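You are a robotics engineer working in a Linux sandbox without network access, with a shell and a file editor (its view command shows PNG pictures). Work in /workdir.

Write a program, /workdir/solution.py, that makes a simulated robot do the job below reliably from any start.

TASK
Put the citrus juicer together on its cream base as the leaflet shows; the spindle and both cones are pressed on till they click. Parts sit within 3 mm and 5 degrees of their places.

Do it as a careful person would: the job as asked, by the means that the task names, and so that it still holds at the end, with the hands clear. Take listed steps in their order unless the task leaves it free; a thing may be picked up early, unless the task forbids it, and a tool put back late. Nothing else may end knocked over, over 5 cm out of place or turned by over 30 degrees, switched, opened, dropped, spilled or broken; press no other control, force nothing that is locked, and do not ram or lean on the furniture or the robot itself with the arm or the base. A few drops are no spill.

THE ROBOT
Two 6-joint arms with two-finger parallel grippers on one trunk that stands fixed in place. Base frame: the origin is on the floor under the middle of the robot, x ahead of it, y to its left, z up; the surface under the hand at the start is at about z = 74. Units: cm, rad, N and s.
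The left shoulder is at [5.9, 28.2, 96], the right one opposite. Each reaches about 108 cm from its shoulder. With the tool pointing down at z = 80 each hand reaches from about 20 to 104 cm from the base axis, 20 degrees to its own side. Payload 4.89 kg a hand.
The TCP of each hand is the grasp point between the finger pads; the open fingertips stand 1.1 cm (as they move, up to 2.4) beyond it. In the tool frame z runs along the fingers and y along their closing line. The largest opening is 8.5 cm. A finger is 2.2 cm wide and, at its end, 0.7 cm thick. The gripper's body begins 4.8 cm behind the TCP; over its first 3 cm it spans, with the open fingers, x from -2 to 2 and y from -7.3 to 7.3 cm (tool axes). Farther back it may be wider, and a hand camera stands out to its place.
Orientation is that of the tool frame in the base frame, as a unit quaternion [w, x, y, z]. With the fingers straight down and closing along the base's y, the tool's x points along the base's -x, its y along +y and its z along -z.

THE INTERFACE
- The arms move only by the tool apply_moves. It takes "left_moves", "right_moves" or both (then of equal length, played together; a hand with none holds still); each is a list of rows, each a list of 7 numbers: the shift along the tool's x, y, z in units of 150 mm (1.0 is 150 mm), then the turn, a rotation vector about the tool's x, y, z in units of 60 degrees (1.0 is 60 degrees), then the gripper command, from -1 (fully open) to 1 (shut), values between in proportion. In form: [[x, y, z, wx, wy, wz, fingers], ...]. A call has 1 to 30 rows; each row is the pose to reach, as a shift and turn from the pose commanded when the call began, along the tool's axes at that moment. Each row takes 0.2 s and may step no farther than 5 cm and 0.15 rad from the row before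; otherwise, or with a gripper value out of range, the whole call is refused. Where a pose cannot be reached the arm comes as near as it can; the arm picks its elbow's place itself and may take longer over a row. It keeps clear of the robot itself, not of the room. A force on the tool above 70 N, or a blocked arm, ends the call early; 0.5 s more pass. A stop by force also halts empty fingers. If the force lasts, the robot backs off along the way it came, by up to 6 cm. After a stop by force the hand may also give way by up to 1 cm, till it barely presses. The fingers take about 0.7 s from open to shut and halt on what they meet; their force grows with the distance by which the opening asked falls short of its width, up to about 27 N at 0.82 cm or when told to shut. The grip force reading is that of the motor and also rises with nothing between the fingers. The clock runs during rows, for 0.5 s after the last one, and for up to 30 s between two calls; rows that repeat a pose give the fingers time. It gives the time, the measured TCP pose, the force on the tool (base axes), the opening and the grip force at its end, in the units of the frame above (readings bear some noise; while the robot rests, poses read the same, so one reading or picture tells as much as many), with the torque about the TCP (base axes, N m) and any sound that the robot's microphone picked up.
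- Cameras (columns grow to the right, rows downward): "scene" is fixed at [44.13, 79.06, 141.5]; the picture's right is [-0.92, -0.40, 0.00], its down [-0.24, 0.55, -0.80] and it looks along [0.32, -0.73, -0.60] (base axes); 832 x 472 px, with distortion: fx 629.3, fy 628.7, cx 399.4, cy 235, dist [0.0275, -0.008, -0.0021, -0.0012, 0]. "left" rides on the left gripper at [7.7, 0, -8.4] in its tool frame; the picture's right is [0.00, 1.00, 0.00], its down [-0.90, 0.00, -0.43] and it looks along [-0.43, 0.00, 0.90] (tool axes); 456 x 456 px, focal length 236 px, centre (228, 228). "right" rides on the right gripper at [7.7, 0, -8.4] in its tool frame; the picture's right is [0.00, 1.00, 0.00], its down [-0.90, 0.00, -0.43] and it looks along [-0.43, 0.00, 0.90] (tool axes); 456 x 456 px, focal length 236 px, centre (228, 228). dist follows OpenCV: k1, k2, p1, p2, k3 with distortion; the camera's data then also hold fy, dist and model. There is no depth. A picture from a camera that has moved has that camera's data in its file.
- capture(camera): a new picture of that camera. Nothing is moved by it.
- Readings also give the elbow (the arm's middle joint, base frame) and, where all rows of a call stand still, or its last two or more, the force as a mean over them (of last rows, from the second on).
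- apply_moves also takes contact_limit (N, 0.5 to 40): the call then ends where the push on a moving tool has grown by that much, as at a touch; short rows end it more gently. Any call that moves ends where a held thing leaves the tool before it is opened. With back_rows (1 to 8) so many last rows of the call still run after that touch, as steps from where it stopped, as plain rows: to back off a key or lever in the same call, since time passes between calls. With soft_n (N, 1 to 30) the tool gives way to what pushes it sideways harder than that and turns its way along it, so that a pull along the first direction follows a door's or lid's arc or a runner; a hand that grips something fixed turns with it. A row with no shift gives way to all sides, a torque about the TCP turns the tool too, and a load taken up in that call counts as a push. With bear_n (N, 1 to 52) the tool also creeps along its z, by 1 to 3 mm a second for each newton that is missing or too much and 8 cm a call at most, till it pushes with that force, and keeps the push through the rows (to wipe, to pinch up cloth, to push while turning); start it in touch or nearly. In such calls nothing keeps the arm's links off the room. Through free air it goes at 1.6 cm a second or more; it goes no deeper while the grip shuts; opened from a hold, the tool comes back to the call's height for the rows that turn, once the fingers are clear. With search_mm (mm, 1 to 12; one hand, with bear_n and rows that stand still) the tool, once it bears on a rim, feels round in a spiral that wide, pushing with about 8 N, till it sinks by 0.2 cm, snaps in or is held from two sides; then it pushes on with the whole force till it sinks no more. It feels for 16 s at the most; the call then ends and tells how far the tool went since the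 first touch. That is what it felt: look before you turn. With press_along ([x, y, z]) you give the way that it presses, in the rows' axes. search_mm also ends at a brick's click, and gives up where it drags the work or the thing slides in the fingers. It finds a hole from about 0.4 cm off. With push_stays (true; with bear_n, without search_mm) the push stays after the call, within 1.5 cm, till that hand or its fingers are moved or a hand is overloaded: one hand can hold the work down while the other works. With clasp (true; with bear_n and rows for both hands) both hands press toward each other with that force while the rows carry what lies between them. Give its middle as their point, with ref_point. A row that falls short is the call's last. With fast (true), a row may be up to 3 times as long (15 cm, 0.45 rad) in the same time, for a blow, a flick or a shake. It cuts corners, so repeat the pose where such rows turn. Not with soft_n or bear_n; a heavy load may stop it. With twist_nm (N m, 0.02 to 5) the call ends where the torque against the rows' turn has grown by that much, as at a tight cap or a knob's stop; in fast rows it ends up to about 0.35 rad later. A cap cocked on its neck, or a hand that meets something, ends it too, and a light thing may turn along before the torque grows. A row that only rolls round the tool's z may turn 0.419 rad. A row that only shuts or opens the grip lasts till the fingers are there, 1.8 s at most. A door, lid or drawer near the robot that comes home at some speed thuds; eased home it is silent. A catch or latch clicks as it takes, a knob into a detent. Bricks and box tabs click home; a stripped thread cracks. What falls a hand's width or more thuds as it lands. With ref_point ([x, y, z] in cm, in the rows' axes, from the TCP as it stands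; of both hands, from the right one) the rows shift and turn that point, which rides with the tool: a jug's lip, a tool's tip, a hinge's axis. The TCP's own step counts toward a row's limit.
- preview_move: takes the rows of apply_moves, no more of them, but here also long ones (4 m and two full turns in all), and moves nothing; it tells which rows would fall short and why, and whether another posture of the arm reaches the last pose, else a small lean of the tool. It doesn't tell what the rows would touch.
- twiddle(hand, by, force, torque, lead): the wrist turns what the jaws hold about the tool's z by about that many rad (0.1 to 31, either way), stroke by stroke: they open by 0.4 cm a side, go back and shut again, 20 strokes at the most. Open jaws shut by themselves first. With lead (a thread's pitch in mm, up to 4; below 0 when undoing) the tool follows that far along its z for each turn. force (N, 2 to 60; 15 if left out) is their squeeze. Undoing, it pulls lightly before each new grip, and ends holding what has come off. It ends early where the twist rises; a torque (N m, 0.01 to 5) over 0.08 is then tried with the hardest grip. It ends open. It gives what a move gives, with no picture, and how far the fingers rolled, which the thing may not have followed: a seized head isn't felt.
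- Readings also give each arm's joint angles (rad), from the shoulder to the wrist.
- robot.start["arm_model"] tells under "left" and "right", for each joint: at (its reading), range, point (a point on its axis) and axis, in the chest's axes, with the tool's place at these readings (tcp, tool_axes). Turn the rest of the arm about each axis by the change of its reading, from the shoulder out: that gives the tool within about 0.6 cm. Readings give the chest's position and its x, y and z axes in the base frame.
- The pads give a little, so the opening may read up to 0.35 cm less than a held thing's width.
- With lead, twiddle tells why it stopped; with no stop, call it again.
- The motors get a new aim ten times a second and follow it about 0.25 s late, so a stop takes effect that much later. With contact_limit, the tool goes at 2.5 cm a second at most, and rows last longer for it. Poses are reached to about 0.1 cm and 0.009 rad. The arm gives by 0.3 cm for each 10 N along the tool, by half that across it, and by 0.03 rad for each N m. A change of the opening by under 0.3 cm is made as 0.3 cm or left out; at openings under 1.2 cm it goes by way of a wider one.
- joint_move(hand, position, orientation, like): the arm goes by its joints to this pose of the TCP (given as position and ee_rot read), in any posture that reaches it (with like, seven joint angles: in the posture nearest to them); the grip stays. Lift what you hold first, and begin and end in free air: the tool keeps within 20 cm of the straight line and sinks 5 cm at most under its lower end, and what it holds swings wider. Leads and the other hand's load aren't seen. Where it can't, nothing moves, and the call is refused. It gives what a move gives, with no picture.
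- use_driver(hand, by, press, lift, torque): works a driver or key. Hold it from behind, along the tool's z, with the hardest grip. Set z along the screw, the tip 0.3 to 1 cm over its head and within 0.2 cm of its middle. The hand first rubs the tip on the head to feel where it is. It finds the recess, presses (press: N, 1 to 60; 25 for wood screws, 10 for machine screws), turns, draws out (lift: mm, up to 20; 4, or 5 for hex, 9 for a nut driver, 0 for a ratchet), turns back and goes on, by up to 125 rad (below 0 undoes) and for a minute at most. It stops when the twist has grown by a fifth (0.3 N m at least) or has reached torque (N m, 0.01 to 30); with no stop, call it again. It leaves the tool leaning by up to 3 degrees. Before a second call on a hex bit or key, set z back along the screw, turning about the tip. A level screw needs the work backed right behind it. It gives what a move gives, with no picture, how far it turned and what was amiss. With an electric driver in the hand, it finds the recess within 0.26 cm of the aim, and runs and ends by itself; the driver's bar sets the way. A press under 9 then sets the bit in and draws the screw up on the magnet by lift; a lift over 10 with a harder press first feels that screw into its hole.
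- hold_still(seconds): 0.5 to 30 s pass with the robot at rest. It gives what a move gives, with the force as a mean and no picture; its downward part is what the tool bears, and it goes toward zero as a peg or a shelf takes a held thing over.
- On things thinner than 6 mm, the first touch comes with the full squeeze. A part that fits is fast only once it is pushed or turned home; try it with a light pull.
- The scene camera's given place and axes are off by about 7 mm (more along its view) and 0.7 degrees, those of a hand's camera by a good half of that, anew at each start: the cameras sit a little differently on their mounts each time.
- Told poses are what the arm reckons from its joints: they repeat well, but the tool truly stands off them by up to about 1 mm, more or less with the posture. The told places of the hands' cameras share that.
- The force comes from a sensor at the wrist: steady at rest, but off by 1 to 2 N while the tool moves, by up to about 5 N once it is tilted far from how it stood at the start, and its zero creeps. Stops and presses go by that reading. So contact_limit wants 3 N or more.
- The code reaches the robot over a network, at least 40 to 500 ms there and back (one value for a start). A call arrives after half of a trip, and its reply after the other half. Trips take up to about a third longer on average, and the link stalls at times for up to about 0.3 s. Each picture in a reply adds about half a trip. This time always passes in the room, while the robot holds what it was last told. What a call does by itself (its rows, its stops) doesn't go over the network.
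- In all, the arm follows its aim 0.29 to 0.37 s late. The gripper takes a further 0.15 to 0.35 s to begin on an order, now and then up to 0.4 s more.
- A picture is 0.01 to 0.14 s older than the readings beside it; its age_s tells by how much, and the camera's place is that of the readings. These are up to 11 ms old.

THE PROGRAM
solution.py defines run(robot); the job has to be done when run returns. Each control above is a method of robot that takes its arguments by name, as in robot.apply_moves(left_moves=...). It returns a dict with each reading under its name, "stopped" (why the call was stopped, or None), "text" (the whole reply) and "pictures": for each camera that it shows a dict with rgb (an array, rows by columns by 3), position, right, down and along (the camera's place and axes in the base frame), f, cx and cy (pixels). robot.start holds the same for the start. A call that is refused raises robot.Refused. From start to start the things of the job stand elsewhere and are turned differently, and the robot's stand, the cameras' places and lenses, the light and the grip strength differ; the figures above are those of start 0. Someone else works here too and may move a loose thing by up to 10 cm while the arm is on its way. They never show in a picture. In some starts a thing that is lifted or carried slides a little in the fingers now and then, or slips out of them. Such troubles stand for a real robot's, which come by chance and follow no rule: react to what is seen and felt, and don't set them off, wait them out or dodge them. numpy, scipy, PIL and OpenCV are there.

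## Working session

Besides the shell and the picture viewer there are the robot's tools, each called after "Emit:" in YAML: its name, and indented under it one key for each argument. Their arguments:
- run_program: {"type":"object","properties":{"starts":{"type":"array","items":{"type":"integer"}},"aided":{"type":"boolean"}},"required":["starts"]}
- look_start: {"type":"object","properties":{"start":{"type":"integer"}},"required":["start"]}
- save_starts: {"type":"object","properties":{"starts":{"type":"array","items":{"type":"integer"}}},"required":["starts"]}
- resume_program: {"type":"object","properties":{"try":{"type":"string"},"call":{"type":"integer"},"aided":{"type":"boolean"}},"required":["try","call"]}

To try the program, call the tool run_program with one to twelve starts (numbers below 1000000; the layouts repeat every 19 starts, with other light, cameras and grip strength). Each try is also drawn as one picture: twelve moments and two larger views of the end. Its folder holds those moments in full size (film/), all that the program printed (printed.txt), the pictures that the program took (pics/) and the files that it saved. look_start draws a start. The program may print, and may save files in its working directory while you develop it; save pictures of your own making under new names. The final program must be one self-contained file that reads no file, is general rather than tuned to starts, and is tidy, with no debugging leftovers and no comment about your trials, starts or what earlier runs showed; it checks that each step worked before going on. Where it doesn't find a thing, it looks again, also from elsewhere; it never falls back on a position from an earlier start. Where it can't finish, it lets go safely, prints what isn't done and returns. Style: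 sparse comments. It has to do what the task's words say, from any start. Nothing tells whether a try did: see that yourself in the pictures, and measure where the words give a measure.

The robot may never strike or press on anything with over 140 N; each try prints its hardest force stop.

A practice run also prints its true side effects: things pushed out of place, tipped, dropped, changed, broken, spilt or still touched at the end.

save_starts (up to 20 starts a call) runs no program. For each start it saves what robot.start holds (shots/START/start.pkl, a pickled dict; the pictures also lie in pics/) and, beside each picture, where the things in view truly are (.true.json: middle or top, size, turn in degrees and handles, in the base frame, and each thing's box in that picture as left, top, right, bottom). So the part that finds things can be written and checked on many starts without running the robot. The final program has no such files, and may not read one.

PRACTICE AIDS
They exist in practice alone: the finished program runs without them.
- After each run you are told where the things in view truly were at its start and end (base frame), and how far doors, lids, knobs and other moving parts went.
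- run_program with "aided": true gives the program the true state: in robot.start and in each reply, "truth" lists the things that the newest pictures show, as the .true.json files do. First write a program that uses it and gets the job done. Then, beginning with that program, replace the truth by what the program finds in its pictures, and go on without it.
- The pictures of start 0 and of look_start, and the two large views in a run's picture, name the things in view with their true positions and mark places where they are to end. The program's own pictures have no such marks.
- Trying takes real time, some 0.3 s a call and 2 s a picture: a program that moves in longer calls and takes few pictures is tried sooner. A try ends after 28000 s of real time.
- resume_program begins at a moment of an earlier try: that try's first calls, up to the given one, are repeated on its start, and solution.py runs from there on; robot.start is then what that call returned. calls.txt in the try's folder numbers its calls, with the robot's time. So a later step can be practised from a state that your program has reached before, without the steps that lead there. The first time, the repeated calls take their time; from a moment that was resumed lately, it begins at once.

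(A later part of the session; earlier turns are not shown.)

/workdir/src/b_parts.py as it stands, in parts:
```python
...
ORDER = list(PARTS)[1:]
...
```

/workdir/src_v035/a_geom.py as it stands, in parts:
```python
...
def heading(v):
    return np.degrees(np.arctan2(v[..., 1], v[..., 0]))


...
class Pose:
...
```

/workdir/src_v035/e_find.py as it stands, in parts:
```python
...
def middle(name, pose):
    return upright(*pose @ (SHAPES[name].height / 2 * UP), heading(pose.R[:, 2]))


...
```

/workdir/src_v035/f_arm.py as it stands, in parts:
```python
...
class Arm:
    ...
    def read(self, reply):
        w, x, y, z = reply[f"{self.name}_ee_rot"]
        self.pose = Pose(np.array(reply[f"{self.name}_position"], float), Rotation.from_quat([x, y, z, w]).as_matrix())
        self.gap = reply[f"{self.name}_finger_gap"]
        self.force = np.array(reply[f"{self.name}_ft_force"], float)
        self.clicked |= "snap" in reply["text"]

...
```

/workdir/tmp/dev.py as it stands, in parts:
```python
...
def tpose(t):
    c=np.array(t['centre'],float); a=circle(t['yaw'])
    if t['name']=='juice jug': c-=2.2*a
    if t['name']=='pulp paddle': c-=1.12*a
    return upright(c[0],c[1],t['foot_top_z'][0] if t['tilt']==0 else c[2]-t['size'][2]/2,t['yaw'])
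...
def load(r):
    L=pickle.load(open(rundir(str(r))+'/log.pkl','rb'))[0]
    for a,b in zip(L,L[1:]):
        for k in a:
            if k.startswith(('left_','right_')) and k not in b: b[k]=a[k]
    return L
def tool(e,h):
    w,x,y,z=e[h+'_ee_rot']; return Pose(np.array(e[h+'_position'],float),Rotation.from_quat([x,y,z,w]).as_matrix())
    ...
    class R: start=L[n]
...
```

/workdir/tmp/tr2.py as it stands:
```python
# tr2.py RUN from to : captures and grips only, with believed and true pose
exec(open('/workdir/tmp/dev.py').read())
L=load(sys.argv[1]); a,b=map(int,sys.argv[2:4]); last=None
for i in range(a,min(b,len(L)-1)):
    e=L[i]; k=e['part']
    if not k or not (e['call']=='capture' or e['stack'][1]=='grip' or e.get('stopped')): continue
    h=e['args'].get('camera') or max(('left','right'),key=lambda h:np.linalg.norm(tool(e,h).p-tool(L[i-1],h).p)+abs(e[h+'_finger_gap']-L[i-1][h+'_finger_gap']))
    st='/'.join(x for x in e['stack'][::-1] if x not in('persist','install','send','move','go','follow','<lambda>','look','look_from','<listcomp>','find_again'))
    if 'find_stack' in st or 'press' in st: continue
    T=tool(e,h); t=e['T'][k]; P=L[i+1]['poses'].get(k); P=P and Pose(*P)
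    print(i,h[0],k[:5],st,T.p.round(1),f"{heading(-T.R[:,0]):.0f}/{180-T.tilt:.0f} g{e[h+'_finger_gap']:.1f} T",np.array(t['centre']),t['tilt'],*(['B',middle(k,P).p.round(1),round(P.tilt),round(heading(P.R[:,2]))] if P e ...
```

```bash
cd /workdir && cat > tmp/q7.py <<'P'
exec(open('/workdir/tmp/dev.py').read())
L=load(sys.argv[1]); k=sys.argv[2]; shown=0
for i,e in enumerate(L[:-1]):
    if e['part']!=k or not e['load']: continue
    if e['call']=='capture' or e.get('stopped') :
        h=e['load'][3]; T=tool(e,h); H=Pose(*L[i+1]['load'][1:3]) if L[i+1]['load'] else Pose(*e['load'][1:3]); B=T@H; t=e['T'][k]; b=np.array(e['T']['base']['centre'])
        print(i,e['stack'][1:3],'tool',T.p-b*[1,1,0],round(180-T.tilt),'F',np.array(e[h+'_ft_force']),'true',np.array(t['centre'])-b*[1,1,0],t['tilt'],'bel',middle(k,B).p-b*[1,1,0],round(B.tilt,1),round(heading(B.R[:,2])))
        shown+=1
        if shown>=int(sys.argv[3]): break
print('basket',np.array(e['T']['basket']['centre'])-b*[1,1,0],'base belief',e['poses']['base'][0]-b*[1,1,0])
P
timeout 100 python3 tmp/q7.py 038_start117 lid 24
```

```text
303 ['bring', 'put_on'] tool [ -0.58  -0.43 109.9 ] 25 F [ 0.1 -0.6 -1.4] true [ -0.1  -0.1 103.7] 0 bel [ -0.    -0.13 103.64] 0.0 122
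306 ['move', 'lower'] tool [ -0.55  -0.34 101.54] 25 F [ 0.2 -0.1 -0.5] true [ 0.  -0.4 95.2] 4 bel [ 0.02 -0.01 95.28] 0.2 -78
308 ['move', 'lower'] tool [ -0.57  -0.33 101.54] 25 F [ 0.  -0.1 -0.5] true [-0.1 -0.4 95.2] 4 bel [ 0.03 -0.05 95.28] 0.3 132
311 ['move', 'lower'] tool [ -0.48  -0.31 101.51] 25 F [-0.4  0.3  0.8] true [ 0.  -0.3 95.1] 4 bel [ 0.09  0.02 95.25] 0.2 -78
314 ['move', 'lower'] tool [ -0.47  -0.2  101.51] 25 F [0.4 0.3 0. ] true [ 0.  -0.2 95.1] 4 bel [ 0.1   0.13 95.25] 0.2 -78
317 ['move', 'lower'] tool [ -0.66  -0.16 101.5 ] 25 F [ 0.3 -0.2  0. ] true [-0.2 -0.2 95.1] 4 bel [-0.09  0.16 95.24] 0.2 -71
320 ['move', 'lower'] tool [ -0.63  -0.28 101.52] 25 F [-0.1 -0.5 -1.4] true [-0.2 -0.3 95.1] 4 bel [-0.07  0.04 95.26] 0.2 -49
323 ['move', 'lower'] tool [ -0.59  -0.34 101.49] 25 F [-0.2  0.  -0.5] true [-0.1 -0.4 95.1] 3 bel [-0.03 -0.   95.23] 0.3 -58
326 ['move', 'lower'] tool [ -0.52  -0.36 101.51] 25 F [ 0.6 -0.9  0.2] true [-0.1 -0.4 95.1] 4 bel [ 0.04 -0.04 95.25] 0.2 -47
329 ['move', 'lower'] tool [ -0.32  -0.22 101.49] 25 F [-0.1 -0.3  0.6] true [ 0.2 -0.2 95.1] 4 bel [ 0.26  0.11 95.23] 0.3 -94
332 ['move', 'lower'] tool [ -0.38  -0.01 101.52] 25 F [ 0.8 -0.2  0. ] true [ 0.1 -0.1 95.2] 4 bel [ 0.18  0.29 95.26] 0.1 20
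335 ['move', 'lower'] tool [ -0.51  -0.04 101.5 ] 25 F [ 0.5 -0.1  0. ] true [ 0.  -0.1 95.1] 4 bel [ 0.09  0.3  95.24] 0.3 -120
338 ['move', 'lower'] tool [ -0.53   0.07 101.5 ] 25 F [ 0.5  0.  -0.3] true [-0.1  0.  95.1] 4 bel [ 0.03  0.37 95.24] 0.1 20
341 ['move', 'lower'] tool [ -0.7   -0.04 101.49] 25 F [0.2 0.  0.3] true [-0.2 -0.1 95.1] 4 bel [-0.1   0.29 95.23] 0.3 -123
344 ['move', 'lower'] tool [ -0.74  -0.1  101.5 ] 25 F [ 0.6  0.3 -0.1] true [-0.3 -0.1 95.1] 4 bel [-0.17  0.22 95.24] 0.2 -70
347 ['move', 'lower'] tool [ -0.75  -0.24 101.5 ] 25 F [-0.3  0.1 -0.8] true [-0.3 -0.3 95.1] 3 bel [-0.19  0.1  95.24] 0.3 -58
350 ['move', 'lower'] tool [ -0.68  -0.26 101.52] 25 F [0.3 0.2 0.1] true [-0.2 -0.3 95.2] 4 bel [-0.09  0.05 95.26] 0.1 -133
353 ['move', 'lower'] tool [ -0.58  -0.39 101.47] 25 F [0.7 0.1 0.2] true [-0.2 -0.4 95.1] 3 bel [-0.03 -0.04 95.21] 0.4 -61
356 ['move', 'lower'] tool [ -0.37  -0.34 101.47] 25 F [0.3 0.2 0. ] true [ 0.  -0.4 95.1] 3 bel [ 0.18  0.01 95.21] 0.5 -61
359 ['move', 'lower'] tool [ -0.27  -0.29 101.42] 25 F [-0.4 -0.3 -0.7] true [ 0.1 -0.4 95.1] 4 bel [ 0.31 -0.01 95.16] 0.2 100
362 ['move', 'lower'] tool [ -0.29  -0.09 101.48] 25 F [ 0.7  0.  -0.1] true [ 0.1 -0.1 95.1] 3 bel [ 0.25  0.25 95.22] 0.5 -48
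370 ['move', 'lower'] tool [ 16.65 -26.11  85.79] 25 F [ 0.4 -0.4  0.3] true [ 17.  -26.3  79.4] 3 bel [ 17.29 -25.98  79.53] 0.4 -83
372 ['move', 'lower'] tool [ 16.67 -26.15  85.76] 25 F [ 0.  -0.4 -0.3] true [ 17.1 -26.3  79.4] 3 bel [ 17.34 -26.05  79.5 ] 0.3 -141
375 ['move', 'lower'] tool [ 16.82 -26.07  85.8 ] 25 F [ 0.8 -0.3 -0.7] true [ 17.2 -26.3  79.4] 4 bel [ 17.47 -26.    79.54] 0.2 91
basket [-0.1  0.1 88. ] base belief [ 0.09 -0.06 73.93]
```

Emit:
run_program:
  starts: [124,125,126,127,128,129,130,131,132,133,134,135]
  aided: true

```text
start 124: the program ran to its end; ended at 504 s after 287 calls; force stops 0; side effects: none; picture: runs/039_start124/film.png
truly, at the start (base frame, cm): juicer base middle [71.7, -1.4, 78.6], turned -88.0 degrees; juice jug middle [89.3, 40.3, 77.2], turned -134.0 degrees; fine sieve middle [66.0, 18.0, 75.2], turned -86.0 degrees; pulp basket middle [72.8, -19.6, 75.7], turned 171.0 degrees; pulp paddle middle [93.9, -13.4, 75.6], turned 166.0 degrees; dome lid middle [91.4, -29.4, 79.0], turned -83.0 degrees; drive spindle middle [67.7, 31.4, 80.0], turned -113.0 degrees; small cone middle [88.8, 0.2, 75.8], turned 161.0 degrees; large cone middle [78.9, 21.8, 76.8], turned 165.0 degrees; spindle block middle [67.7, 31.4, 75.7], turned -113.0 degrees
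truly, at the end (base frame, cm): juicer base middle [71.7, -1.4, 78.6], turned -88.0 degrees; juice jug middle [71.7, -3.6, 84.2], turned -90.0 degrees; fine sieve middle [71.7, -1.4, 86.7], turned -105.0 degrees; pulp basket middle [71.8, -1.4, 88.0], turned 141.0 degrees; pulp paddle middle [70.7, -0.8, 88.7], turned 151.0 degrees; dome lid middle [71.7, -1.4, 93.9], turned -63.0 degrees; large cone middle [71.7, -1.4, 93.4], turned 159.0 degrees; spindle block middle [67.7, 31.4, 75.7], turned -113.0 degrees
sieve: it is not where it was

start 125: the program ran to its end; ended at 567 s after 310 calls; force stops 0; side effects: none; picture: runs/039_start125/film.png
truly, at the start (base frame, cm): juicer base middle [75.0, 4.9, 78.6], turned -89.0 degrees; juice jug middle [89.2, 43.6, 77.2], turned 120.0 degrees; fine sieve middle [67.6, 25.1, 75.2], turned 88.0 degrees; pulp basket middle [69.1, -12.3, 75.7], turned 78.0 degrees; pulp paddle middle [75.6, -29.1, 75.6], turned -179.0 degrees; dome lid middle [92.0, -24.0, 79.0], turned -94.0 degrees; drive spindle middle [72.5, 38.4, 80.0], turned -94.0 degrees; small cone middle [96.3, 5.2, 75.8], turned -19.0 degrees; large cone middle [92.9, -3.1, 76.8], turned 85.0 degrees; spindle block middle [72.5, 38.4, 75.7], turned -94.0 degrees
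truly, at the end (base frame, cm): juicer base middle [75.0, 4.9, 78.6], turned -89.0 degrees; juice jug middle [75.0, 2.8, 84.2], turned -90.0 degrees; fine sieve middle [75.0, 4.9, 86.7], turned 68.0 degrees; pulp basket middle [75.0, 4.9, 88.0], turned 88.0 degrees; pulp paddle middle [74.1, 5.6, 88.7], turned 148.0 degrees; dome lid middle [75.0, 4.9, 93.9], turned -74.0 degrees; small cone middle [75.0, 4.9, 92.2], turned 9.0 degrees; large cone middle [75.0, 4.9, 93.4], turned 81.0 degrees; spindle block middle [72.5, 38.4, 75.7], turned -94.0 degrees
jug: it is not where it was

start 126: the program ran to its end; ended at 686 s after 369 calls; force stops 0; side effects: none; picture: runs/039_start126/film.png
truly, at the start (base frame, cm): juicer base middle [66.8, -5.8, 78.6], turned -179.0 degrees; juice jug middle [86.4, 25.1, 77.2], turned 98.0 degrees; fine sieve middle [67.4, 12.7, 75.2], turned 180.0 degrees; pulp basket middle [69.0, -22.5, 75.7], turned 1.0 degrees; pulp paddle middle [63.0, -39.6, 75.6], turned 26.0 degrees; dome lid middle [79.1, -46.7, 79.0], turned 90.0 degrees; drive spindle middle [60.5, 25.7, 80.0], turned -113.0 degrees; small cone middle [88.1, -6.9, 75.8], turned -173.0 degrees; large cone middle [79.2, 4.1, 76.8], turned 92.0 degrees; spindle block middle [60.5, 25.7, 75.7], turned -113.0 degrees
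truly, at the end (base frame, cm): juicer base middle [66.8, -5.8, 78.6], turned -179.0 degrees; juice jug middle [66.8, -8.0, 84.2], turned -92.0 degrees; pulp basket middle [66.9, -5.8, 88.0], turned 51.0 degrees; pulp paddle middle [67.8, -5.3, 88.7], turned 30.0 degrees; dome lid middle [66.8, -5.9, 93.9], turned 120.0 degrees; large cone middle [66.8, -5.8, 93.4], turned 72.0 degrees; spindle block middle [60.5, 25.7, 75.7], turned -113.0 degrees
small cone: it slipped out of the hand
small cone: it slipped out of the hand

start 127: the program ran to its end; ended at 528 s after 292 calls; force stops 0; side effects: none; picture: runs/039_start127/film.png
truly, at the start (base frame, cm): juicer base middle [76.0, 0.0, 78.6], turned -90.0 degrees; juice jug middle [88.3, 39.1, 77.2], turned 162.0 degrees; fine sieve middle [71.3, 17.3, 75.2], turned -171.0 degrees; pulp basket middle [63.5, -17.4, 75.7], turned 89.0 degrees; pulp paddle middle [79.2, -29.2, 75.6], turned -67.0 degrees; dome lid middle [96.7, -33.7, 79.0], turned 105.0 degrees; drive spindle middle [65.8, 30.9, 80.0], turned -93.0 degrees; small cone middle [93.3, -7.0, 75.8], turned -17.0 degrees; large cone middle [92.0, 12.2, 76.8], turned -137.0 degrees; spindle block middle [65.8, 30.9, 75.7], turned -93.0 degrees
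truly, at the end (base frame, cm): juicer base middle [76.0, 0.0, 78.6], turned -90.0 degrees; juice jug middle [76.0, -2.2, 84.2], turned -92.0 degrees; fine sieve middle [76.1, 0.0, 86.7], turned 179.0 degrees; pulp basket middle [76.1, 0.0, 88.0], turned 99.0 degrees; pulp paddle middle [76.0, -1.2, 88.7], turned -90.0 degrees; dome lid middle [76.0, 0.1, 93.9], turned 125.0 degrees; large cone middle [76.0, 0.0, 93.4], turned -147.0 degrees; spindle block middle [65.8, 30.9, 75.7], turned -93.0 degrees
small cone: it is not where it was

start 128: the program ran to its end; ended at 535 s after 294 calls; force stops 0; side effects: none; picture: runs/039_start128/film.png
truly, at the start (base frame, cm): juicer base middle [69.6, 4.7, 78.6], turned -179.0 degrees; juice jug middle [87.4, 43.5, 77.2], turned 102.0 degrees; fine sieve middle [84.1, 22.8, 75.2], turned -110.0 degrees; pulp basket middle [65.9, -16.4, 75.7], turned 3.0 degrees; pulp paddle middle [63.6, -31.9, 75.6], turned 37.0 degrees; dome lid middle [91.0, -18.2, 79.0], turned -85.0 degrees; drive spindle middle [62.4, 27.0, 80.0], turned -103.0 degrees; small cone middle [94.3, 3.9, 75.8], turned 99.0 degrees; large cone middle [84.8, -2.5, 76.8], turned -91.0 degrees; spindle block middle [62.4, 27.0, 75.7], turned -103.0 degrees
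truly, at the end (base frame, cm): juicer base middle [69.6, 4.7, 78.6], turned -179.0 degrees; juice jug middle [69.6, 2.6, 84.2], turned -91.0 degrees; fine sieve middle [69.6, 4.7, 86.7], turned -115.0 degrees; pulp basket middle [69.6, 4.7, 88.0], turned 23.0 degrees; pulp paddle middle [70.6, 5.3, 88.7], turned 30.0 degrees; dome lid middle [69.6, 4.7, 93.9], turned -65.0 degrees; small cone middle [69.6, 4.7, 92.2], turned 99.0 degrees; spindle block middle [62.4, 27.0, 75.7], turned -103.0 degrees
sieve: it slipped out of the hand

start 129: the program ran to its end; ended at 471 s after 252 calls; force stops 0; side effects: none; picture: runs/039_start129/film.png
truly, at the start (base frame, cm): juicer base middle [69.9, -4.7, 78.6], turned -84.0 degrees; juice jug middle [87.0, 21.8, 77.2], turned 81.0 degrees; fine sieve middle [70.5, 12.5, 75.2], turned -90.0 degrees; pulp basket middle [73.6, -23.7, 75.7], turned -64.0 degrees; pulp paddle middle [50.2, -33.1, 75.6], turned 51.0 degrees; dome lid middle [86.6, -45.2, 79.0], turned 92.0 degrees; drive spindle middle [65.1, 24.7, 80.0], turned -89.0 degrees; small cone middle [87.4, -8.1, 75.8], turned 109.0 degrees; large cone middle [53.0, 9.0, 76.8], turned 173.0 degrees; spindle block middle [65.1, 24.7, 75.7], turned -89.0 degrees
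truly, at the end (base frame, cm): juicer base middle [69.9, -4.7, 78.6], turned -84.0 degrees; juice jug middle [69.9, -6.9, 84.2], turned -91.0 degrees; fine sieve middle [69.9, -4.6, 86.7], turned -100.0 degrees; pulp basket middle [69.9, -4.6, 88.0], turned -35.0 degrees; dome lid middle [69.9, -4.7, 93.9], turned 122.0 degrees; drive spindle middle [69.9, -4.7, 86.5], turned -119.0 degrees; small cone middle [69.9, -4.7, 92.2], turned 100.0 degrees

start 130: the program ran to its end; ended at 957 s after 456 calls; force stops 0; side effects: none; picture: runs/039_start130/film.png
truly, at the start (base frame, cm): juicer base middle [77.9, 4.1, 78.6], turned -87.0 degrees; juice jug middle [94.9, 37.8, 77.2], turned 87.0 degrees; fine sieve middle [70.4, 24.0, 75.2], turned 177.0 degrees; pulp basket middle [74.9, -15.8, 75.7], turned -100.0 degrees; pulp paddle middle [76.7, -34.3, 75.6], turned 153.0 degrees; dome lid middle [99.4, -23.5, 79.0], turned -73.0 degrees; drive spindle middle [75.9, 38.1, 80.0], turned -92.0 degrees; small cone middle [92.1, 1.5, 75.8], turned -18.0 degrees; large cone middle [92.0, 23.0, 76.8], turned -87.0 degrees; spindle block middle [75.9, 38.1, 75.7], turned -92.0 degrees
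truly, at the end (base frame, cm): juicer base middle [77.9, 4.1, 78.6], turned -87.0 degrees; juice jug middle [77.9, 1.9, 84.2], turned -91.0 degrees; fine sieve middle [77.8, 4.1, 86.7], turned 158.0 degrees; pulp basket middle [77.8, 4.1, 88.0], turned -91.0 degrees; pulp paddle middle [76.9, 4.6, 88.7], turned 150.0 degrees; dome lid middle [77.8, 4.1, 93.9], turned -64.0 degrees; large cone middle [77.9, 4.1, 93.4], turned -108.0 degrees
small cone: it slipped out of the hand
basket: stopped in row 6 (right hand): the force on the tool changed by as much as was asked; the commanded pose now lies on the row's line, as far along as the tool got
paddle: it slipped out of the hand
large cone: it slipped out of the hand

start 131: the program ran to its end; ended at 635 s after 295 calls; force stops 0; side effects: none; picture: runs/039_start131/film.png
truly, at the start (base frame, cm): juicer base middle [80.3, 5.1, 78.6], turned -93.0 degrees; juice jug middle [90.0, 38.5, 77.2], turned 81.0 degrees; fine sieve middle [80.5, 22.5, 75.2], turned -90.0 degrees; pulp basket middle [82.8, -14.6, 75.7], turned -86.0 degrees; pulp paddle middle [75.7, -35.5, 75.6], turned 0.0 degrees; dome lid middle [103.2, -32.9, 79.0], turned -116.0 degrees; drive spindle middle [75.1, 40.4, 80.0], turned -80.0 degrees; small cone middle [66.5, -7.9, 75.8], turned -84.0 degrees; large cone middle [61.5, 4.1, 76.8], turned -131.0 degrees; spindle block middle [75.1, 40.4, 75.7], turned -80.0 degrees
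truly, at the end (base frame, cm): juicer base middle [80.3, 5.1, 78.6], turned -93.0 degrees; juice jug middle [80.2, 2.9, 84.2], turned -93.0 degrees; pulp basket middle [80.2, 5.1, 88.0], turned -77.0 degrees; pulp paddle middle [81.2, 5.7, 88.7], turned 29.0 degrees; dome lid middle [80.2, 5.1, 93.9], turned -96.0 degrees; large cone middle [80.3, 5.1, 93.4], turned -131.0 degrees; spindle block middle [75.1, 40.4, 75.7], turned -80.0 degrees
basket: it is not where it was

start 132: the program ran to its end; ended at 404 s after 253 calls; force stops 0; side effects: none; picture: runs/039_start132/film.png
truly, at the start (base frame, cm): juicer base middle [68.3, 5.1, 78.6], turned -91.0 degrees; juice jug middle [73.7, 48.5, 77.2], turned -4.0 degrees; fine sieve middle [70.5, 23.0, 75.2], turned -76.0 degrees; pulp basket middle [59.9, -12.7, 75.7], turned 8.0 degrees; pulp paddle middle [52.7, -30.6, 75.6], turned 179.0 degrees; dome lid middle [80.4, -32.0, 79.0], turned -22.0 degrees; drive spindle middle [57.1, 31.2, 80.0], turned -92.0 degrees; small cone middle [81.7, 5.8, 75.8], turned -105.0 degrees; large cone middle [88.5, 18.0, 76.8], turned 112.0 degrees; spindle block middle [57.1, 31.2, 75.7], turned -92.0 degrees
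truly, at the end (base frame, cm): juicer base middle [68.3, 5.1, 78.6], turned -91.0 degrees; juice jug middle [68.3, 2.9, 84.2], turned -88.0 degrees; fine sieve middle [68.3, 5.2, 86.7], turned -96.0 degrees; pulp basket middle [68.3, 5.1, 88.0], turned 28.0 degrees; pulp paddle middle [67.3, 5.7, 88.7], turned 149.0 degrees; dome lid middle [68.3, 5.0, 93.9], turned 8.0 degrees; large cone middle [68.3, 5.1, 93.4], turned 101.0 degrees; spindle block middle [57.1, 31.2, 75.7], turned -92.0 degrees

start 133: the program ran to its end; ended at 448 s after 275 calls; force stops 0; side effects: none; picture: runs/039_start133/film.png
truly, at the start (base frame, cm): juicer base middle [76.0, 5.0, 78.6], turned -90.0 degrees; juice jug middle [87.1, 27.2, 77.2], turned -86.0 degrees; fine sieve middle [67.4, 24.4, 75.2], turned -112.0 degrees; pulp basket middle [78.0, -12.5, 75.7], turned -69.0 degrees; pulp paddle middle [66.9, -31.0, 75.6], turned 151.0 degrees; dome lid middle [88.5, -30.8, 79.0], turned -174.0 degrees; drive spindle middle [72.1, 40.1, 80.0], turned -83.0 degrees; small cone middle [50.1, -17.5, 75.8], turned 115.0 degrees; large cone middle [89.9, 3.3, 76.8], turned 24.0 degrees; spindle block middle [72.1, 40.1, 75.7], turned -83.0 degrees
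truly, at the end (base frame, cm): juicer base middle [76.0, 5.0, 78.6], turned -90.0 degrees; juice jug middle [76.0, 2.8, 84.2], turned -88.0 degrees; fine sieve middle [76.0, 5.0, 86.7], turned -132.0 degrees; pulp basket middle [76.0, 5.0, 88.0], turned -109.0 degrees; pulp paddle middle [75.0, 5.6, 88.7], turned 150.0 degrees; dome lid middle [75.9, 4.8, 93.9], turned -147.0 degrees; large cone middle [76.0, 5.0, 93.4], turned 43.0 degrees; spindle block middle [72.1, 40.1, 75.7], turned -83.0 degrees

start 134: the program ran to its end; ended at 443 s after 259 calls; force stops 0; side effects: none; picture: runs/039_start134/film.png
truly, at the start (base frame, cm): juicer base middle [76.2, 11.5, 78.6], turned -89.0 degrees; juice jug middle [91.3, 42.2, 77.2], turned 82.0 degrees; fine sieve middle [73.9, 30.1, 75.2], turned -90.0 degrees; pulp basket middle [59.5, -6.1, 75.7], turned -99.0 degrees; pulp paddle middle [72.6, -34.6, 75.6], turned 16.0 degrees; dome lid middle [91.2, -11.5, 79.0], turned 27.0 degrees; drive spindle middle [59.4, 36.8, 80.0], turned -58.0 degrees; small cone middle [85.6, 25.7, 75.8], turned -22.0 degrees; large cone middle [93.2, 8.6, 76.8], turned -85.0 degrees; spindle block middle [59.4, 36.8, 75.7], turned -58.0 degrees
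truly, at the end (base frame, cm): juicer base middle [76.2, 11.5, 78.6], turned -89.0 degrees; juice jug middle [76.3, 9.2, 84.2], turned -90.0 degrees; fine sieve middle [76.3, 11.5, 86.7], turned -100.0 degrees; pulp basket middle [76.3, 11.5, 88.0], turned -79.0 degrees; pulp paddle middle [77.2, 12.0, 88.7], turned 29.0 degrees; dome lid middle [76.3, 11.4, 93.9], turned 47.0 degrees; large cone middle [76.2, 11.5, 93.4], turned -25.0 degrees

start 135: the program ran to its end; ended at 633 s after 291 calls; force stops 0; side effects: none; picture: runs/039_start135/film.png
truly, at the start (base frame, cm): juicer base middle [71.1, -4.4, 78.6], turned -161.0 degrees; juice jug middle [88.2, 37.8, 77.2], turned 74.0 degrees; fine sieve middle [77.1, 17.3, 75.2], turned -95.0 degrees; pulp basket middle [54.7, -27.1, 75.7], turned 166.0 degrees; pulp paddle middle [75.0, -28.4, 75.6], turned -144.0 degrees; dome lid middle [91.0, -16.9, 79.0], turned -11.0 degrees; drive spindle middle [62.6, 19.9, 80.0], turned -93.0 degrees; small cone middle [93.0, 18.9, 75.8], turned 0.0 degrees; large cone middle [91.3, -0.5, 76.8], turned -149.0 degrees; spindle block middle [62.6, 19.9, 75.7], turned -93.0 degrees
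truly, at the end (base frame, cm): juicer base middle [71.1, -4.4, 78.6], turned -161.0 degrees; juice jug middle [71.0, -6.6, 84.2], turned -92.0 degrees; fine sieve middle [71.1, -4.4, 86.7], turned -116.0 degrees; pulp basket middle [71.1, -4.4, 88.0], turned 178.0 degrees; pulp paddle middle [71.1, -5.5, 88.7], turned -90.0 degrees; dome lid middle [71.0, -4.5, 93.9], turned -1.0 degrees; large cone middle [71.1, -4.4, 93.4], turned -158.0 degrees
basket: it is not where it was
```

```bash
cd /workdir && cat tmp/ends.py | head -20; timeout 200 python3 tmp/tr2.py 039_start130 0 640 | grep -E ' baske | small ' | cut -c1-170 | head -32
```

```text
# ends.py RUN.. : true offsets from the base axis at the inspect and at the end, and the inspect's estimate
exec(open('/workdir/tmp/dev.py').read())
S={k:[] for k in ORDER}
for r in sys.argv[1:]:
    L=load(r); T=L[-1]['T']; b=tpose(T['base']).p
    for i,e in enumerate(L[:-1]):
        if e['call']=='capture' and e['stack'][1]=='inspect':
            k=e['part']; n=L[i+1]['poses']; est=n[k][0]-n['base'][0]; tr=tpose(e['T'][k]).p-tpose(e['T']['base']).p
            S[k].append([np.hypot(*tr[:2]),np.hypot(*est[:2]),np.hypot(*(est-tr)[:2]),np.hypot(*(tpose(T[k]).p-b)[:2]),np.hypot(*(n['base'][0]-tpose(e['T']['base']).p)[:2])])
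for k,v in S.items():
    v=np.array(v); print(f'{k:11s}',len(v),'true,est,err,end,base err: mean',v.mean(0),'max',v.max(0))
42 l small make_handy/put_aside/pick/grip [ 45.   51.9 106.3] 10/0 g6.1 T [92.1  1.5 75.8] 0 B [91.9  1.5 75.9] 0 0 
46 l small make_handy/put_aside/pick/sight [91.6  1.7 84.6] 140/15 g6.1 T [92.1  1.5 75.8] 0 B [92.1  1.6 75.9] 0 0 
48 l small make_handy/put_aside/pick/sight [91.8  1.9 81.5] 140/15 g6.1 T [92.1  1.5 75.8] 0 B [92.1  1.6 75.9] 0 0 
51 l small make_handy/put_aside/pick/sight [91.8  1.8 76.9] 140/15 g6.1 T [92.1  1.5 75.8] 0 B [92.   1.6 75.9] 0 0 
52 l small make_handy/put_aside/pick/grip [91.8  1.8 76.9] 140/15 g4.4 T [92.1  1.5 75.8] 0 B [92.   1.6 75.9] 0 0 
56 l small make_handy/put_aside/bring/travel [60.3 -3.2 89.5] -24/15 g0.0 T [57.6 -9.9 75.8] 131 B [92.   1.6 75.9] 0 0 STOP
57 l small free_hands/grip [60.3 -3.2 89.4] -24/15 g0.0 T [57.6 -9.9 75.8] 132 B [60.1 -3.1 88.5] 0 136 
58 l small free_hands/grip [60.3 -3.2 89.4] -24/15 g1.5 T [57.6 -9.9 75.8] 132 B [60.1 -3.1 88.5] 0 136 
73 r small find [ 59.9  -6.  112. ] 0/0 g8.5 T [57.6 -9.9 75.8] 132 B [ 57.1 -10.7  75.9] 0 0 
76 r small find/examine [ 57.2 -10.7  88.6] -8/0 g8.5 T [57.6 -9.9 75.8] 132 B [ 57.1 -10.7  75.9] 0 0 
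78 r small find/examine [ 57.2 -10.7  88.6] 71/0 g8.5 T [57.6 -9.9 75.8] 132 B [57.6 -9.8 75.8] 133 61 
79 r small make_handy/put_aside/pick/grip [ 57.2 -10.7  88.6] 71/0 g6.1 T [57.6 -9.9 75.8] 132 B [57.6 -9.8 75.8] 133 61 
82 r small make_handy/put_aside/pick/sight [58.2 -8.8 85.3] 60/63 g6.1 T [57.6 -9.9 75.8] 132 B [57.6 -9.7 75.7] 132 61 
84 r small make_handy/put_aside/pick/sight [58.2 -8.8 82.3] 62/63 g6.1 T [57.6 -9.9 75.8] 132 B [57.6 -9.8 75.7] 132 61 
87 r small make_handy/put_aside/pick/sight [58.2 -8.7 76.6] 61/62 g6.1 T [57.6 -9.9 75.8] 132 B [57.6 -9.7 75.7] 133 61 
89 r small make_handy/put_aside/pick/grip [58.2 -8.7 76.4] 62/63 g4.4 T [57.6 -9.9 75.7] 132 B [57.6 -9.7 75.7] 133 61 
94 r small make_handy/put_aside/bring [58.6 -6.2 82.5] 24/50 g4.4 T [59.7 -5.9 81.5] 22 B [59.6 -5.9 81.6] 22 24 
97 r small make_handy/put_aside/set_down/lower [58.6 -6.3 77.4] 24/52 g4.4 T [59.5 -6.  76.6] 12 B [59.6 -5.9 76.7] 20 24 STOP
98 r small make_handy/put_aside/set_down/release/grip [58.7 -6.4 77.4] 24/52 g6.0 T [60.  -5.7 75.8] 0 B [59.6 -5.9 76.7] 20 24 
114 r small make_handy/put_aside/find/grip [ 56.5 -13.  112. ] 35/0 g8.5 T [60.  -5.7 75.8] 0 
115 r small make_handy/put_aside/find [ 56.5 -13.  112. ] 35/0 g8.5 T [60.  -5.7 75.8] 0 B [59.9 -5.8 75.9] 0 0 
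118 r small make_handy/put_aside/find/examine [59.9 -5.8 88.6] 28/0 g8.5 T [60.  -5.7 75.8] 0 B [59.9 -5.8 75.9] 0 0 
120 r small make_handy/put_aside/find/examine [59.9 -5.8 88.6] 109/0 g8.5 T [60.  -5.7 75.8] 0 B [59.9 -5.7 75.9] 0 0 
205 r baske put_on [77.9  4.2 98.3] 20/0 g8.5 T [ 74.9 -15.8  75.7] 0 B [ 74.8 -15.8  75.7] 0 0 
206 r baske put_on/pick/grip [77.9  4.2 98.3] 20/0 g5.3 T [ 74.9 -15.8  75.7] 0 B [ 74.8 -15.8  75.7] 0 0 
209 r baske put_on/pick/sight [ 74.9 -15.8  84.1] 10/0 g5.3 T [ 74.9 -15.8  75.7] 0 B [ 74.9 -15.7  75.7] 0 0 
211 r baske put_on/pick/sight [ 74.8 -15.8  81.2] 11/0 g5.3 T [ 74.9 -15.8  75.7] 0 B [ 74.8 -15.8  75.7] 0 0 
213 r baske put_on/pick [ 74.9 -15.7  79.4] 10/0 g5.4 T [ 66.6 -14.2  75.8] 1 STOP
229 r baske find/grip [ 80.6 -23.1 108.2] -35/15 g8.5 T [ 66.6 -14.2  75.7] 0 
230 r baske find [ 80.6 -23.1 108.2] -35/15 g8.5 T [ 66.6 -14.2  75.7] 0 
232 r baske find [ 80.5  -3.  108.2] -15/15 g8.5 T [ 66.6 -14.2  75.7] 0 B [ 66.4 -14.1  75.7] 0 0 
235 r baske find/examine [ 66.4 -14.1  92.6] -50/0 g8.5 T [ 66.6 -14.2  75.7] 0 B [ 66.4 -14.1  75.7] 0 0 
```

```bash
cd /workdir && cat > tmp/ok.py <<'P'
# ok.py GLOB : last true state of each part against its seat, and clicks heard
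exec(open('/workdir/tmp/dev.py').read())
Z=dict(zip(ORDER,(84.2,86.5,86.7,88.0,88.7,92.2,93.4,93.9))); good=0; runs=sorted(sum((glob.glob('runs/'+g) for g in sys.argv[1:]),[]))
for r in runs:
    L=load(r); bad=[]
    for k in ORDER:
        i=max(i for i in range(len(L)) if i==0 or L[i]['T'].get(k) is not L[i-1]['T'].get(k)); t=L[i]['T'][k]
        d=np.hypot(*(tpose(t).p-tpose(L[i]['T']['base']).p)[:2])
        if d>0.25 or abs(t['centre'][2]-Z[k])>0.11 or t['tilt']>2: bad.append((k,round(d,2),t['centre'][2],t['tilt']))
    snaps={e['part'] for e in L if 'snap' in e['text']}
    if bad or len(snaps)!=3: print(r,bad,snaps)
    else: good+=1
print(good,'of',len(runs))
P
timeout 500 python3 tmp/ok.py '035_*' '038_*' '039_*'
```

```text
36 of 36
```

Emit:
run_program:
  starts: [136,137,138,139,140,141,142,143,144,145,146,147]
  aided: true

```text
start 136: the program ran to its end; ended at 474 s after 275 calls; force stops 0; side effects: none; picture: runs/040_start136/film.png
truly, at the start (base frame, cm): juicer base middle [81.0, 10.0, 78.6], turned -90.0 degrees; juice jug middle [94.5, 39.1, 77.2], turned 4.0 degrees; fine sieve middle [73.1, 27.3, 75.2], turned 90.0 degrees; pulp basket middle [77.8, -10.0, 75.7], turned 158.0 degrees; pulp paddle middle [71.5, -29.6, 75.6], turned 24.0 degrees; dome lid middle [98.2, -16.0, 79.0], turned -64.0 degrees; drive spindle middle [78.2, 40.9, 80.0], turned -99.0 degrees; small cone middle [100.6, 4.0, 75.8], turned 56.0 degrees; large cone middle [95.2, 24.2, 76.8], turned 170.0 degrees; spindle block middle [78.2, 40.9, 75.7], turned -99.0 degrees
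truly, at the end (base frame, cm): juicer base middle [81.0, 10.0, 78.6], turned -90.0 degrees; juice jug middle [81.0, 7.8, 84.2], turned -90.0 degrees; fine sieve middle [81.0, 10.0, 86.7], turned 80.0 degrees; pulp basket middle [80.9, 10.0, 88.0], turned -167.0 degrees; pulp paddle middle [82.0, 10.5, 88.7], turned 30.0 degrees; dome lid middle [80.8, 9.9, 93.9], turned -44.0 degrees; large cone middle [81.0, 10.0, 93.4], turned 160.0 degrees

start 137: the program ran to its end; ended at 427 s after 256 calls; force stops 0; side effects: none; picture: runs/040_start137/film.png
truly, at the start (base frame, cm): juicer base middle [72.6, -4.8, 78.6], turned -97.0 degrees; juice jug middle [86.9, 36.2, 77.2], turned 176.0 degrees; fine sieve middle [85.5, 14.1, 75.2], turned -20.0 degrees; pulp basket middle [77.6, -26.6, 75.7], turned -90.0 degrees; pulp paddle middle [71.2, -49.7, 75.6], turned -97.0 degrees; dome lid middle [96.3, -36.3, 79.0], turned -58.0 degrees; drive spindle middle [66.1, 16.1, 80.0], turned -66.0 degrees; small cone middle [64.6, -19.5, 75.8], turned 171.0 degrees; large cone middle [91.4, -6.1, 76.8], turned 176.0 degrees; spindle block middle [66.1, 16.1, 75.7], turned -66.0 degrees
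truly, at the end (base frame, cm): juicer base middle [72.6, -4.8, 78.6], turned -97.0 degrees; juice jug middle [72.6, -7.0, 84.2], turned -90.0 degrees; fine sieve middle [72.6, -4.9, 86.7], turned -39.0 degrees; pulp basket middle [72.6, -4.8, 88.0], turned -70.0 degrees; pulp paddle middle [72.7, -5.9, 88.7], turned -90.0 degrees; dome lid middle [72.5, -4.8, 93.9], turned -37.0 degrees; drive spindle middle [72.6, -4.8, 86.5], turned -77.0 degrees; small cone middle [72.6, -4.8, 92.2], turned -159.0 degrees; large cone middle [72.6, -4.8, 93.4], turned 156.0 degrees

start 138: the program ran to its end; ended at 487 s after 260 calls; force stops 0; side effects: none; picture: runs/040_start138/film.png
truly, at the start (base frame, cm): juicer base middle [72.6, 5.1, 78.6], turned -87.0 degrees; juice jug middle [87.4, 44.3, 77.2], turned -85.0 degrees; fine sieve middle [82.6, 23.2, 75.2], turned -178.0 degrees; pulp basket middle [71.2, -12.8, 75.7], turned -87.0 degrees; pulp paddle middle [67.0, -38.3, 75.6], turned 40.0 degrees; dome lid middle [88.6, -27.8, 79.0], turned 102.0 degrees; drive spindle middle [64.7, 34.2, 80.0], turned -104.0 degrees; small cone middle [54.1, -20.3, 75.8], turned 44.0 degrees; large cone middle [88.9, -1.4, 76.8], turned -127.0 degrees; spindle block middle [64.7, 34.2, 75.7], turned -104.0 degrees
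truly, at the end (base frame, cm): juicer base middle [72.6, 5.1, 78.6], turned -87.0 degrees; juice jug middle [72.6, 2.9, 84.2], turned -89.0 degrees; fine sieve middle [72.5, 5.1, 86.7], turned 162.0 degrees; pulp basket middle [72.6, 5.1, 88.0], turned -88.0 degrees; pulp paddle middle [73.5, 5.6, 88.7], turned 33.0 degrees; dome lid middle [72.6, 5.1, 93.9], turned 132.0 degrees; small cone middle [72.6, 5.1, 92.2], turned 70.0 degrees; large cone middle [72.6, 5.1, 93.4], turned -121.0 degrees; spindle block middle [64.7, 34.2, 75.7], turned -104.0 degrees

start 139: the program ran to its end; ended at 708 s after 342 calls; force stops 0; side effects: none; picture: runs/040_start139/film.png
truly, at the start (base frame, cm): juicer base middle [72.2, -4.1, 78.6], turned -91.0 degrees; juice jug middle [92.1, 24.3, 77.2], turned 88.0 degrees; fine sieve middle [75.4, 16.9, 75.2], turned -88.0 degrees; pulp basket middle [77.2, -21.7, 75.7], turned -5.0 degrees; pulp paddle middle [68.2, -40.1, 75.6], turned 136.0 degrees; dome lid middle [86.6, -46.3, 79.0], turned -116.0 degrees; drive spindle middle [61.2, 13.7, 80.0], turned -90.0 degrees; small cone middle [91.4, -14.2, 75.8], turned 50.0 degrees; large cone middle [93.4, -0.1, 76.8], turned 11.0 degrees; spindle block middle [61.2, 13.7, 75.7], turned -90.0 degrees
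truly, at the end (base frame, cm): juicer base middle [72.2, -4.1, 78.6], turned -91.0 degrees; juice jug middle [72.2, -6.2, 84.2], turned -92.0 degrees; fine sieve middle [72.2, -4.1, 86.7], turned -115.0 degrees; pulp basket middle [72.2, -4.1, 88.0], turned 20.0 degrees; pulp paddle middle [71.2, -3.5, 88.7], turned 149.0 degrees; dome lid middle [72.2, -4.0, 93.9], turned -86.0 degrees; large cone middle [72.2, -4.1, 93.4], turned 161.0 degrees
large cone: it slipped out of the hand

start 140: the program ran to its end; ended at 449 s after 278 calls; force stops 0; side effects: none; picture: runs/040_start140/film.png
truly, at the start (base frame, cm): juicer base middle [62.1, 0.2, 78.6], turned 87.0 degrees; juice jug middle [84.3, 34.5, 77.2], turned 92.0 degrees; fine sieve middle [67.2, 17.4, 75.2], turned -98.0 degrees; pulp basket middle [75.0, -17.1, 75.7], turned 11.0 degrees; pulp paddle middle [79.9, -35.0, 75.6], turned -150.0 degrees; dome lid middle [95.5, -32.5, 79.0], turned 92.0 degrees; drive spindle middle [58.6, 31.6, 80.0], turned -60.0 degrees; small cone middle [82.1, 8.2, 75.8], turned -139.0 degrees; large cone middle [88.1, -0.8, 76.8], turned -23.0 degrees; spindle block middle [58.6, 31.6, 75.7], turned -60.0 degrees
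truly, at the end (base frame, cm): juicer base middle [61.7, -8.9, 78.6], turned 86.0 degrees; juice jug middle [61.8, -11.0, 84.2], turned -88.0 degrees; pulp basket middle [61.8, -8.9, 88.0], turned -70.0 degrees; pulp paddle middle [61.7, -10.0, 88.7], turned -91.0 degrees; dome lid middle [61.7, -8.9, 93.9], turned 112.0 degrees; small cone middle [61.7, -8.9, 92.2], turned -158.0 degrees; large cone middle [61.7, -8.9, 93.4], turned -23.0 degrees; spindle block middle [58.6, 31.5, 75.7], turned -60.0 degrees

start 141: the program ran to its end; ended at 424 s after 258 calls; force stops 0; side effects: none; picture: runs/040_start141/film.png
truly, at the start (base frame, cm): juicer base middle [79.2, -1.9, 78.6], turned -78.0 degrees; juice jug middle [96.3, 21.7, 77.2], turned 80.0 degrees; fine sieve middle [80.5, 17.5, 75.2], turned -90.0 degrees; pulp basket middle [68.6, -24.4, 75.7], turned 30.0 degrees; pulp paddle middle [80.0, -43.1, 75.6], turned -52.0 degrees; dome lid middle [96.5, -27.9, 79.0], turned -89.0 degrees; drive spindle middle [66.5, 29.1, 80.0], turned -59.0 degrees; small cone middle [98.1, -13.8, 75.8], turned -59.0 degrees; large cone middle [59.9, 8.0, 76.8], turned 179.0 degrees; spindle block middle [66.5, 29.1, 75.7], turned -59.0 degrees
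truly, at the end (base frame, cm): juicer base middle [79.2, -1.9, 78.6], turned -78.0 degrees; juice jug middle [79.2, -4.1, 84.2], turned -90.0 degrees; fine sieve middle [79.2, -1.9, 86.7], turned -100.0 degrees; pulp basket middle [79.2, -1.9, 88.0], turned 50.0 degrees; pulp paddle middle [80.2, -1.3, 88.7], turned 30.0 degrees; dome lid middle [79.2, -1.9, 93.9], turned -69.0 degrees; drive spindle middle [79.2, -1.9, 86.5], turned -79.0 degrees; small cone middle [79.2, -1.9, 92.2], turned -79.0 degrees; large cone middle [79.2, -1.9, 93.4], turned 170.0 degrees; spindle block middle [66.5, 29.1, 75.7], turned -59.0 degrees

start 142: the program ran to its end; ended at 471 s after 280 calls; force stops 0; side effects: none; picture: runs/040_start142/film.png
truly, at the start (base frame, cm): juicer base middle [80.4, 9.6, 78.6], turned -85.0 degrees; juice jug middle [93.6, 46.2, 77.2], turned 100.0 degrees; fine sieve middle [69.1, 27.4, 75.2], turned 90.0 degrees; pulp basket middle [80.9, -10.9, 75.7], turned -98.0 degrees; pulp paddle middle [65.0, -24.7, 75.6], turned 70.0 degrees; dome lid middle [90.3, -32.3, 79.0], turned -13.0 degrees; drive spindle middle [69.7, 42.5, 80.0], turned -96.0 degrees; small cone middle [95.3, -2.1, 75.8], turned 59.0 degrees; large cone middle [102.6, 12.7, 76.8], turned -4.0 degrees; spindle block middle [69.7, 42.5, 75.7], turned -96.0 degrees
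truly, at the end (base frame, cm): juicer base middle [80.4, 9.6, 78.6], turned -85.0 degrees; juice jug middle [80.3, 7.5, 84.2], turned -92.0 degrees; fine sieve middle [80.3, 9.7, 86.7], turned 80.0 degrees; pulp basket middle [80.3, 9.6, 88.0], turned -68.0 degrees; pulp paddle middle [79.4, 10.2, 88.7], turned 150.0 degrees; dome lid middle [80.3, 9.6, 93.9], turned 17.0 degrees; large cone middle [80.4, 9.6, 93.4], turned 7.0 degrees; spindle block middle [69.7, 42.5, 75.7], turned -96.0 degrees

start 143: the program ran to its end; ended at 546 s after 259 calls; force stops 0; side effects: none; picture: runs/040_start143/film.png
truly, at the start (base frame, cm): juicer base middle [71.7, -1.4, 78.6], turned -88.0 degrees; juice jug middle [89.3, 40.3, 77.2], turned -134.0 degrees; fine sieve middle [66.0, 18.0, 75.2], turned -86.0 degrees; pulp basket middle [72.8, -19.6, 75.7], turned 171.0 degrees; pulp paddle middle [93.9, -13.4, 75.6], turned 166.0 degrees; dome lid middle [91.4, -29.4, 79.0], turned -83.0 degrees; drive spindle middle [67.7, 31.4, 80.0], turned -113.0 degrees; small cone middle [88.8, 0.2, 75.8], turned 161.0 degrees; large cone middle [78.9, 21.8, 76.8], turned 165.0 degrees; spindle block middle [67.7, 31.4, 75.7], turned -113.0 degrees
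truly, at the end (base frame, cm): juicer base middle [71.7, -1.4, 78.6], turned -88.0 degrees; juice jug middle [71.6, -3.6, 84.2], turned -90.0 degrees; fine sieve middle [71.7, -1.4, 86.7], turned -96.0 degrees; pulp basket middle [71.8, -1.3, 88.0], turned 141.0 degrees; pulp paddle middle [70.8, -0.9, 88.7], turned 151.0 degrees; dome lid middle [71.7, -1.4, 93.9], turned -62.0 degrees; large cone middle [71.7, -1.4, 93.4], turned 158.0 degrees; spindle block middle [67.7, 31.4, 75.7], turned -113.0 degrees

start 144: the program ran to its end; ended at 466 s after 278 calls; force stops 0; side effects: none; picture: runs/040_start144/film.png
truly, at the start (base frame, cm): juicer base middle [75.0, 4.9, 78.6], turned -89.0 degrees; juice jug middle [89.2, 43.6, 77.2], turned 120.0 degrees; fine sieve middle [67.6, 25.1, 75.2], turned 88.0 degrees; pulp basket middle [69.1, -12.3, 75.7], turned 78.0 degrees; pulp paddle middle [75.6, -29.1, 75.6], turned -179.0 degrees; dome lid middle [92.0, -24.0, 79.0], turned -94.0 degrees; drive spindle middle [72.5, 38.4, 80.0], turned -94.0 degrees; small cone middle [96.3, 5.2, 75.8], turned -19.0 degrees; large cone middle [92.9, -3.1, 76.8], turned 85.0 degrees; spindle block middle [72.5, 38.4, 75.7], turned -94.0 degrees
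truly, at the end (base frame, cm): juicer base middle [75.0, 4.9, 78.6], turned -89.0 degrees; juice jug middle [75.0, 2.7, 84.2], turned -92.0 degrees; fine sieve middle [75.0, 5.0, 86.7], turned 69.0 degrees; pulp basket middle [75.1, 4.9, 88.0], turned 88.0 degrees; pulp paddle middle [74.1, 5.5, 88.7], turned 149.0 degrees; dome lid middle [75.0, 4.9, 93.9], turned -74.0 degrees; small cone middle [75.0, 4.9, 92.2], turned 10.0 degrees; large cone middle [75.0, 4.9, 93.4], turned 81.0 degrees; spindle block middle [72.5, 38.4, 75.7], turned -94.0 degrees

start 145: the program ran to its end; ended at 455 s after 265 calls; force stops 0; side effects: none; picture: runs/040_start145/film.png
truly, at the start (base frame, cm): juicer base middle [66.8, -5.8, 78.6], turned -179.0 degrees; juice jug middle [86.4, 25.1, 77.2], turned 98.0 degrees; fine sieve middle [67.4, 12.7, 75.2], turned 180.0 degrees; pulp basket middle [69.0, -22.5, 75.7], turned 1.0 degrees; pulp paddle middle [63.0, -39.6, 75.6], turned 26.0 degrees; dome lid middle [79.1, -46.7, 79.0], turned 90.0 degrees; drive spindle middle [60.5, 25.7, 80.0], turned -113.0 degrees; small cone middle [88.1, -6.9, 75.8], turned -173.0 degrees; large cone middle [79.2, 4.1, 76.8], turned 92.0 degrees; spindle block middle [60.5, 25.7, 75.7], turned -113.0 degrees
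truly, at the end (base frame, cm): juicer base middle [66.8, -5.8, 78.6], turned -179.0 degrees; juice jug middle [66.7, -8.1, 84.2], turned -92.0 degrees; fine sieve middle [66.8, -5.8, 86.7], turned 170.0 degrees; pulp basket middle [66.8, -5.9, 88.0], turned -39.0 degrees; pulp paddle middle [67.8, -5.2, 88.7], turned 30.0 degrees; dome lid middle [66.9, -5.8, 93.9], turned 120.0 degrees; large cone middle [66.8, -5.8, 93.4], turned 72.0 degrees; spindle block middle [60.5, 25.7, 75.7], turned -113.0 degrees

start 146: the program ran to its end; ended at 431 s after 258 calls; force stops 0; side effects: none; picture: runs/040_start146/film.png
truly, at the start (base frame, cm): juicer base middle [76.0, 0.0, 78.6], turned -90.0 degrees; juice jug middle [88.3, 39.1, 77.2], turned 162.0 degrees; fine sieve middle [71.3, 17.3, 75.2], turned -171.0 degrees; pulp basket middle [63.5, -17.4, 75.7], turned 89.0 degrees; pulp paddle middle [79.2, -29.2, 75.6], turned -67.0 degrees; dome lid middle [96.7, -33.7, 79.0], turned 105.0 degrees; drive spindle middle [65.8, 30.9, 80.0], turned -93.0 degrees; small cone middle [93.3, -7.0, 75.8], turned -17.0 degrees; large cone middle [92.0, 12.2, 76.8], turned -137.0 degrees; spindle block middle [65.8, 30.9, 75.7], turned -93.0 degrees
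truly, at the end (base frame, cm): juicer base middle [76.0, 0.0, 78.6], turned -90.0 degrees; juice jug middle [76.0, -2.2, 84.2], turned -92.0 degrees; fine sieve middle [76.0, 0.0, 86.7], turned 178.0 degrees; pulp basket middle [76.0, 0.0, 88.0], turned 99.0 degrees; pulp paddle middle [76.1, -1.2, 88.7], turned -88.0 degrees; dome lid middle [76.1, 0.0, 93.9], turned 125.0 degrees; large cone middle [76.0, 0.0, 93.4], turned -146.0 degrees; spindle block middle [65.8, 30.9, 75.7], turned -93.0 degrees

start 147: the program ran to its end; ended at 425 s after 260 calls; force stops 0; side effects: none; picture: runs/040_start147/film.png
truly, at the start (base frame, cm): juicer base middle [69.6, 4.7, 78.6], turned -179.0 degrees; juice jug middle [87.4, 43.5, 77.2], turned 102.0 degrees; fine sieve middle [84.1, 22.8, 75.2], turned -110.0 degrees; pulp basket middle [65.9, -16.4, 75.7], turned 3.0 degrees; pulp paddle middle [63.6, -31.9, 75.6], turned 37.0 degrees; dome lid middle [91.0, -18.2, 79.0], turned -85.0 degrees; drive spindle middle [62.4, 26.9, 80.0], turned -103.0 degrees; small cone middle [94.3, 3.9, 75.8], turned 99.0 degrees; large cone middle [84.8, -2.5, 76.8], turned -91.0 degrees; spindle block middle [62.4, 26.9, 75.7], turned -103.0 degrees
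truly, at the end (base frame, cm): juicer base middle [69.6, 4.7, 78.6], turned -179.0 degrees; juice jug middle [69.5, 2.5, 84.2], turned -91.0 degrees; fine sieve middle [69.6, 4.7, 86.7], turned -130.0 degrees; pulp basket middle [69.6, 4.6, 88.0], turned 23.0 degrees; pulp paddle middle [70.6, 5.2, 88.7], turned 29.0 degrees; dome lid middle [69.5, 4.6, 93.9], turned -65.0 degrees; small cone middle [69.6, 4.7, 92.2], turned 99.0 degrees; large cone middle [69.6, 4.7, 93.4], turned -81.0 degrees; spindle block middle [62.4, 26.9, 75.7], turned -103.0 degrees
```

```bash
cd /workdir && timeout 550 python3 tmp/ends.py runs/035_* runs/038_* runs/039_* runs/040_*
```

```text
jug         48 true,est,err,end,base err: mean [0.07 0.04 0.06 0.06 0.07] max [0.14 0.12 0.13 0.2  0.15]
spindle     48 true,est,err,end,base err: mean [0.   0.   0.   0.   0.08] max [0.   0.   0.   0.1  0.18]
sieve       48 true,est,err,end,base err: mean [0.06 0.05 0.06 0.04 0.08] max [0.14 0.12 0.17 0.14 0.22]
basket      48 true,est,err,end,base err: mean [0.06 0.05 0.06 0.07 0.09] max [0.14 0.12 0.12 0.14 0.26]
paddle      48 true,est,err,end,base err: mean [0.07 0.02 0.06 0.07 0.1 ] max [0.14 0.06 0.12 0.14 0.24]
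small cone  48 true,est,err,end,base err: mean [0.   0.   0.   0.   0.09] max [0.   0.   0.   0.1  0.32]
large cone  48 true,est,err,end,base err: mean [0.   0.   0.   0.   0.09] max [0.1  0.   0.1  0.1  0.25]
lid         48 true,est,err,end,base err: mean [0.08 0.06 0.06 0.08 0.11] max [0.22 0.18 0.11 0.22 0.28]
```

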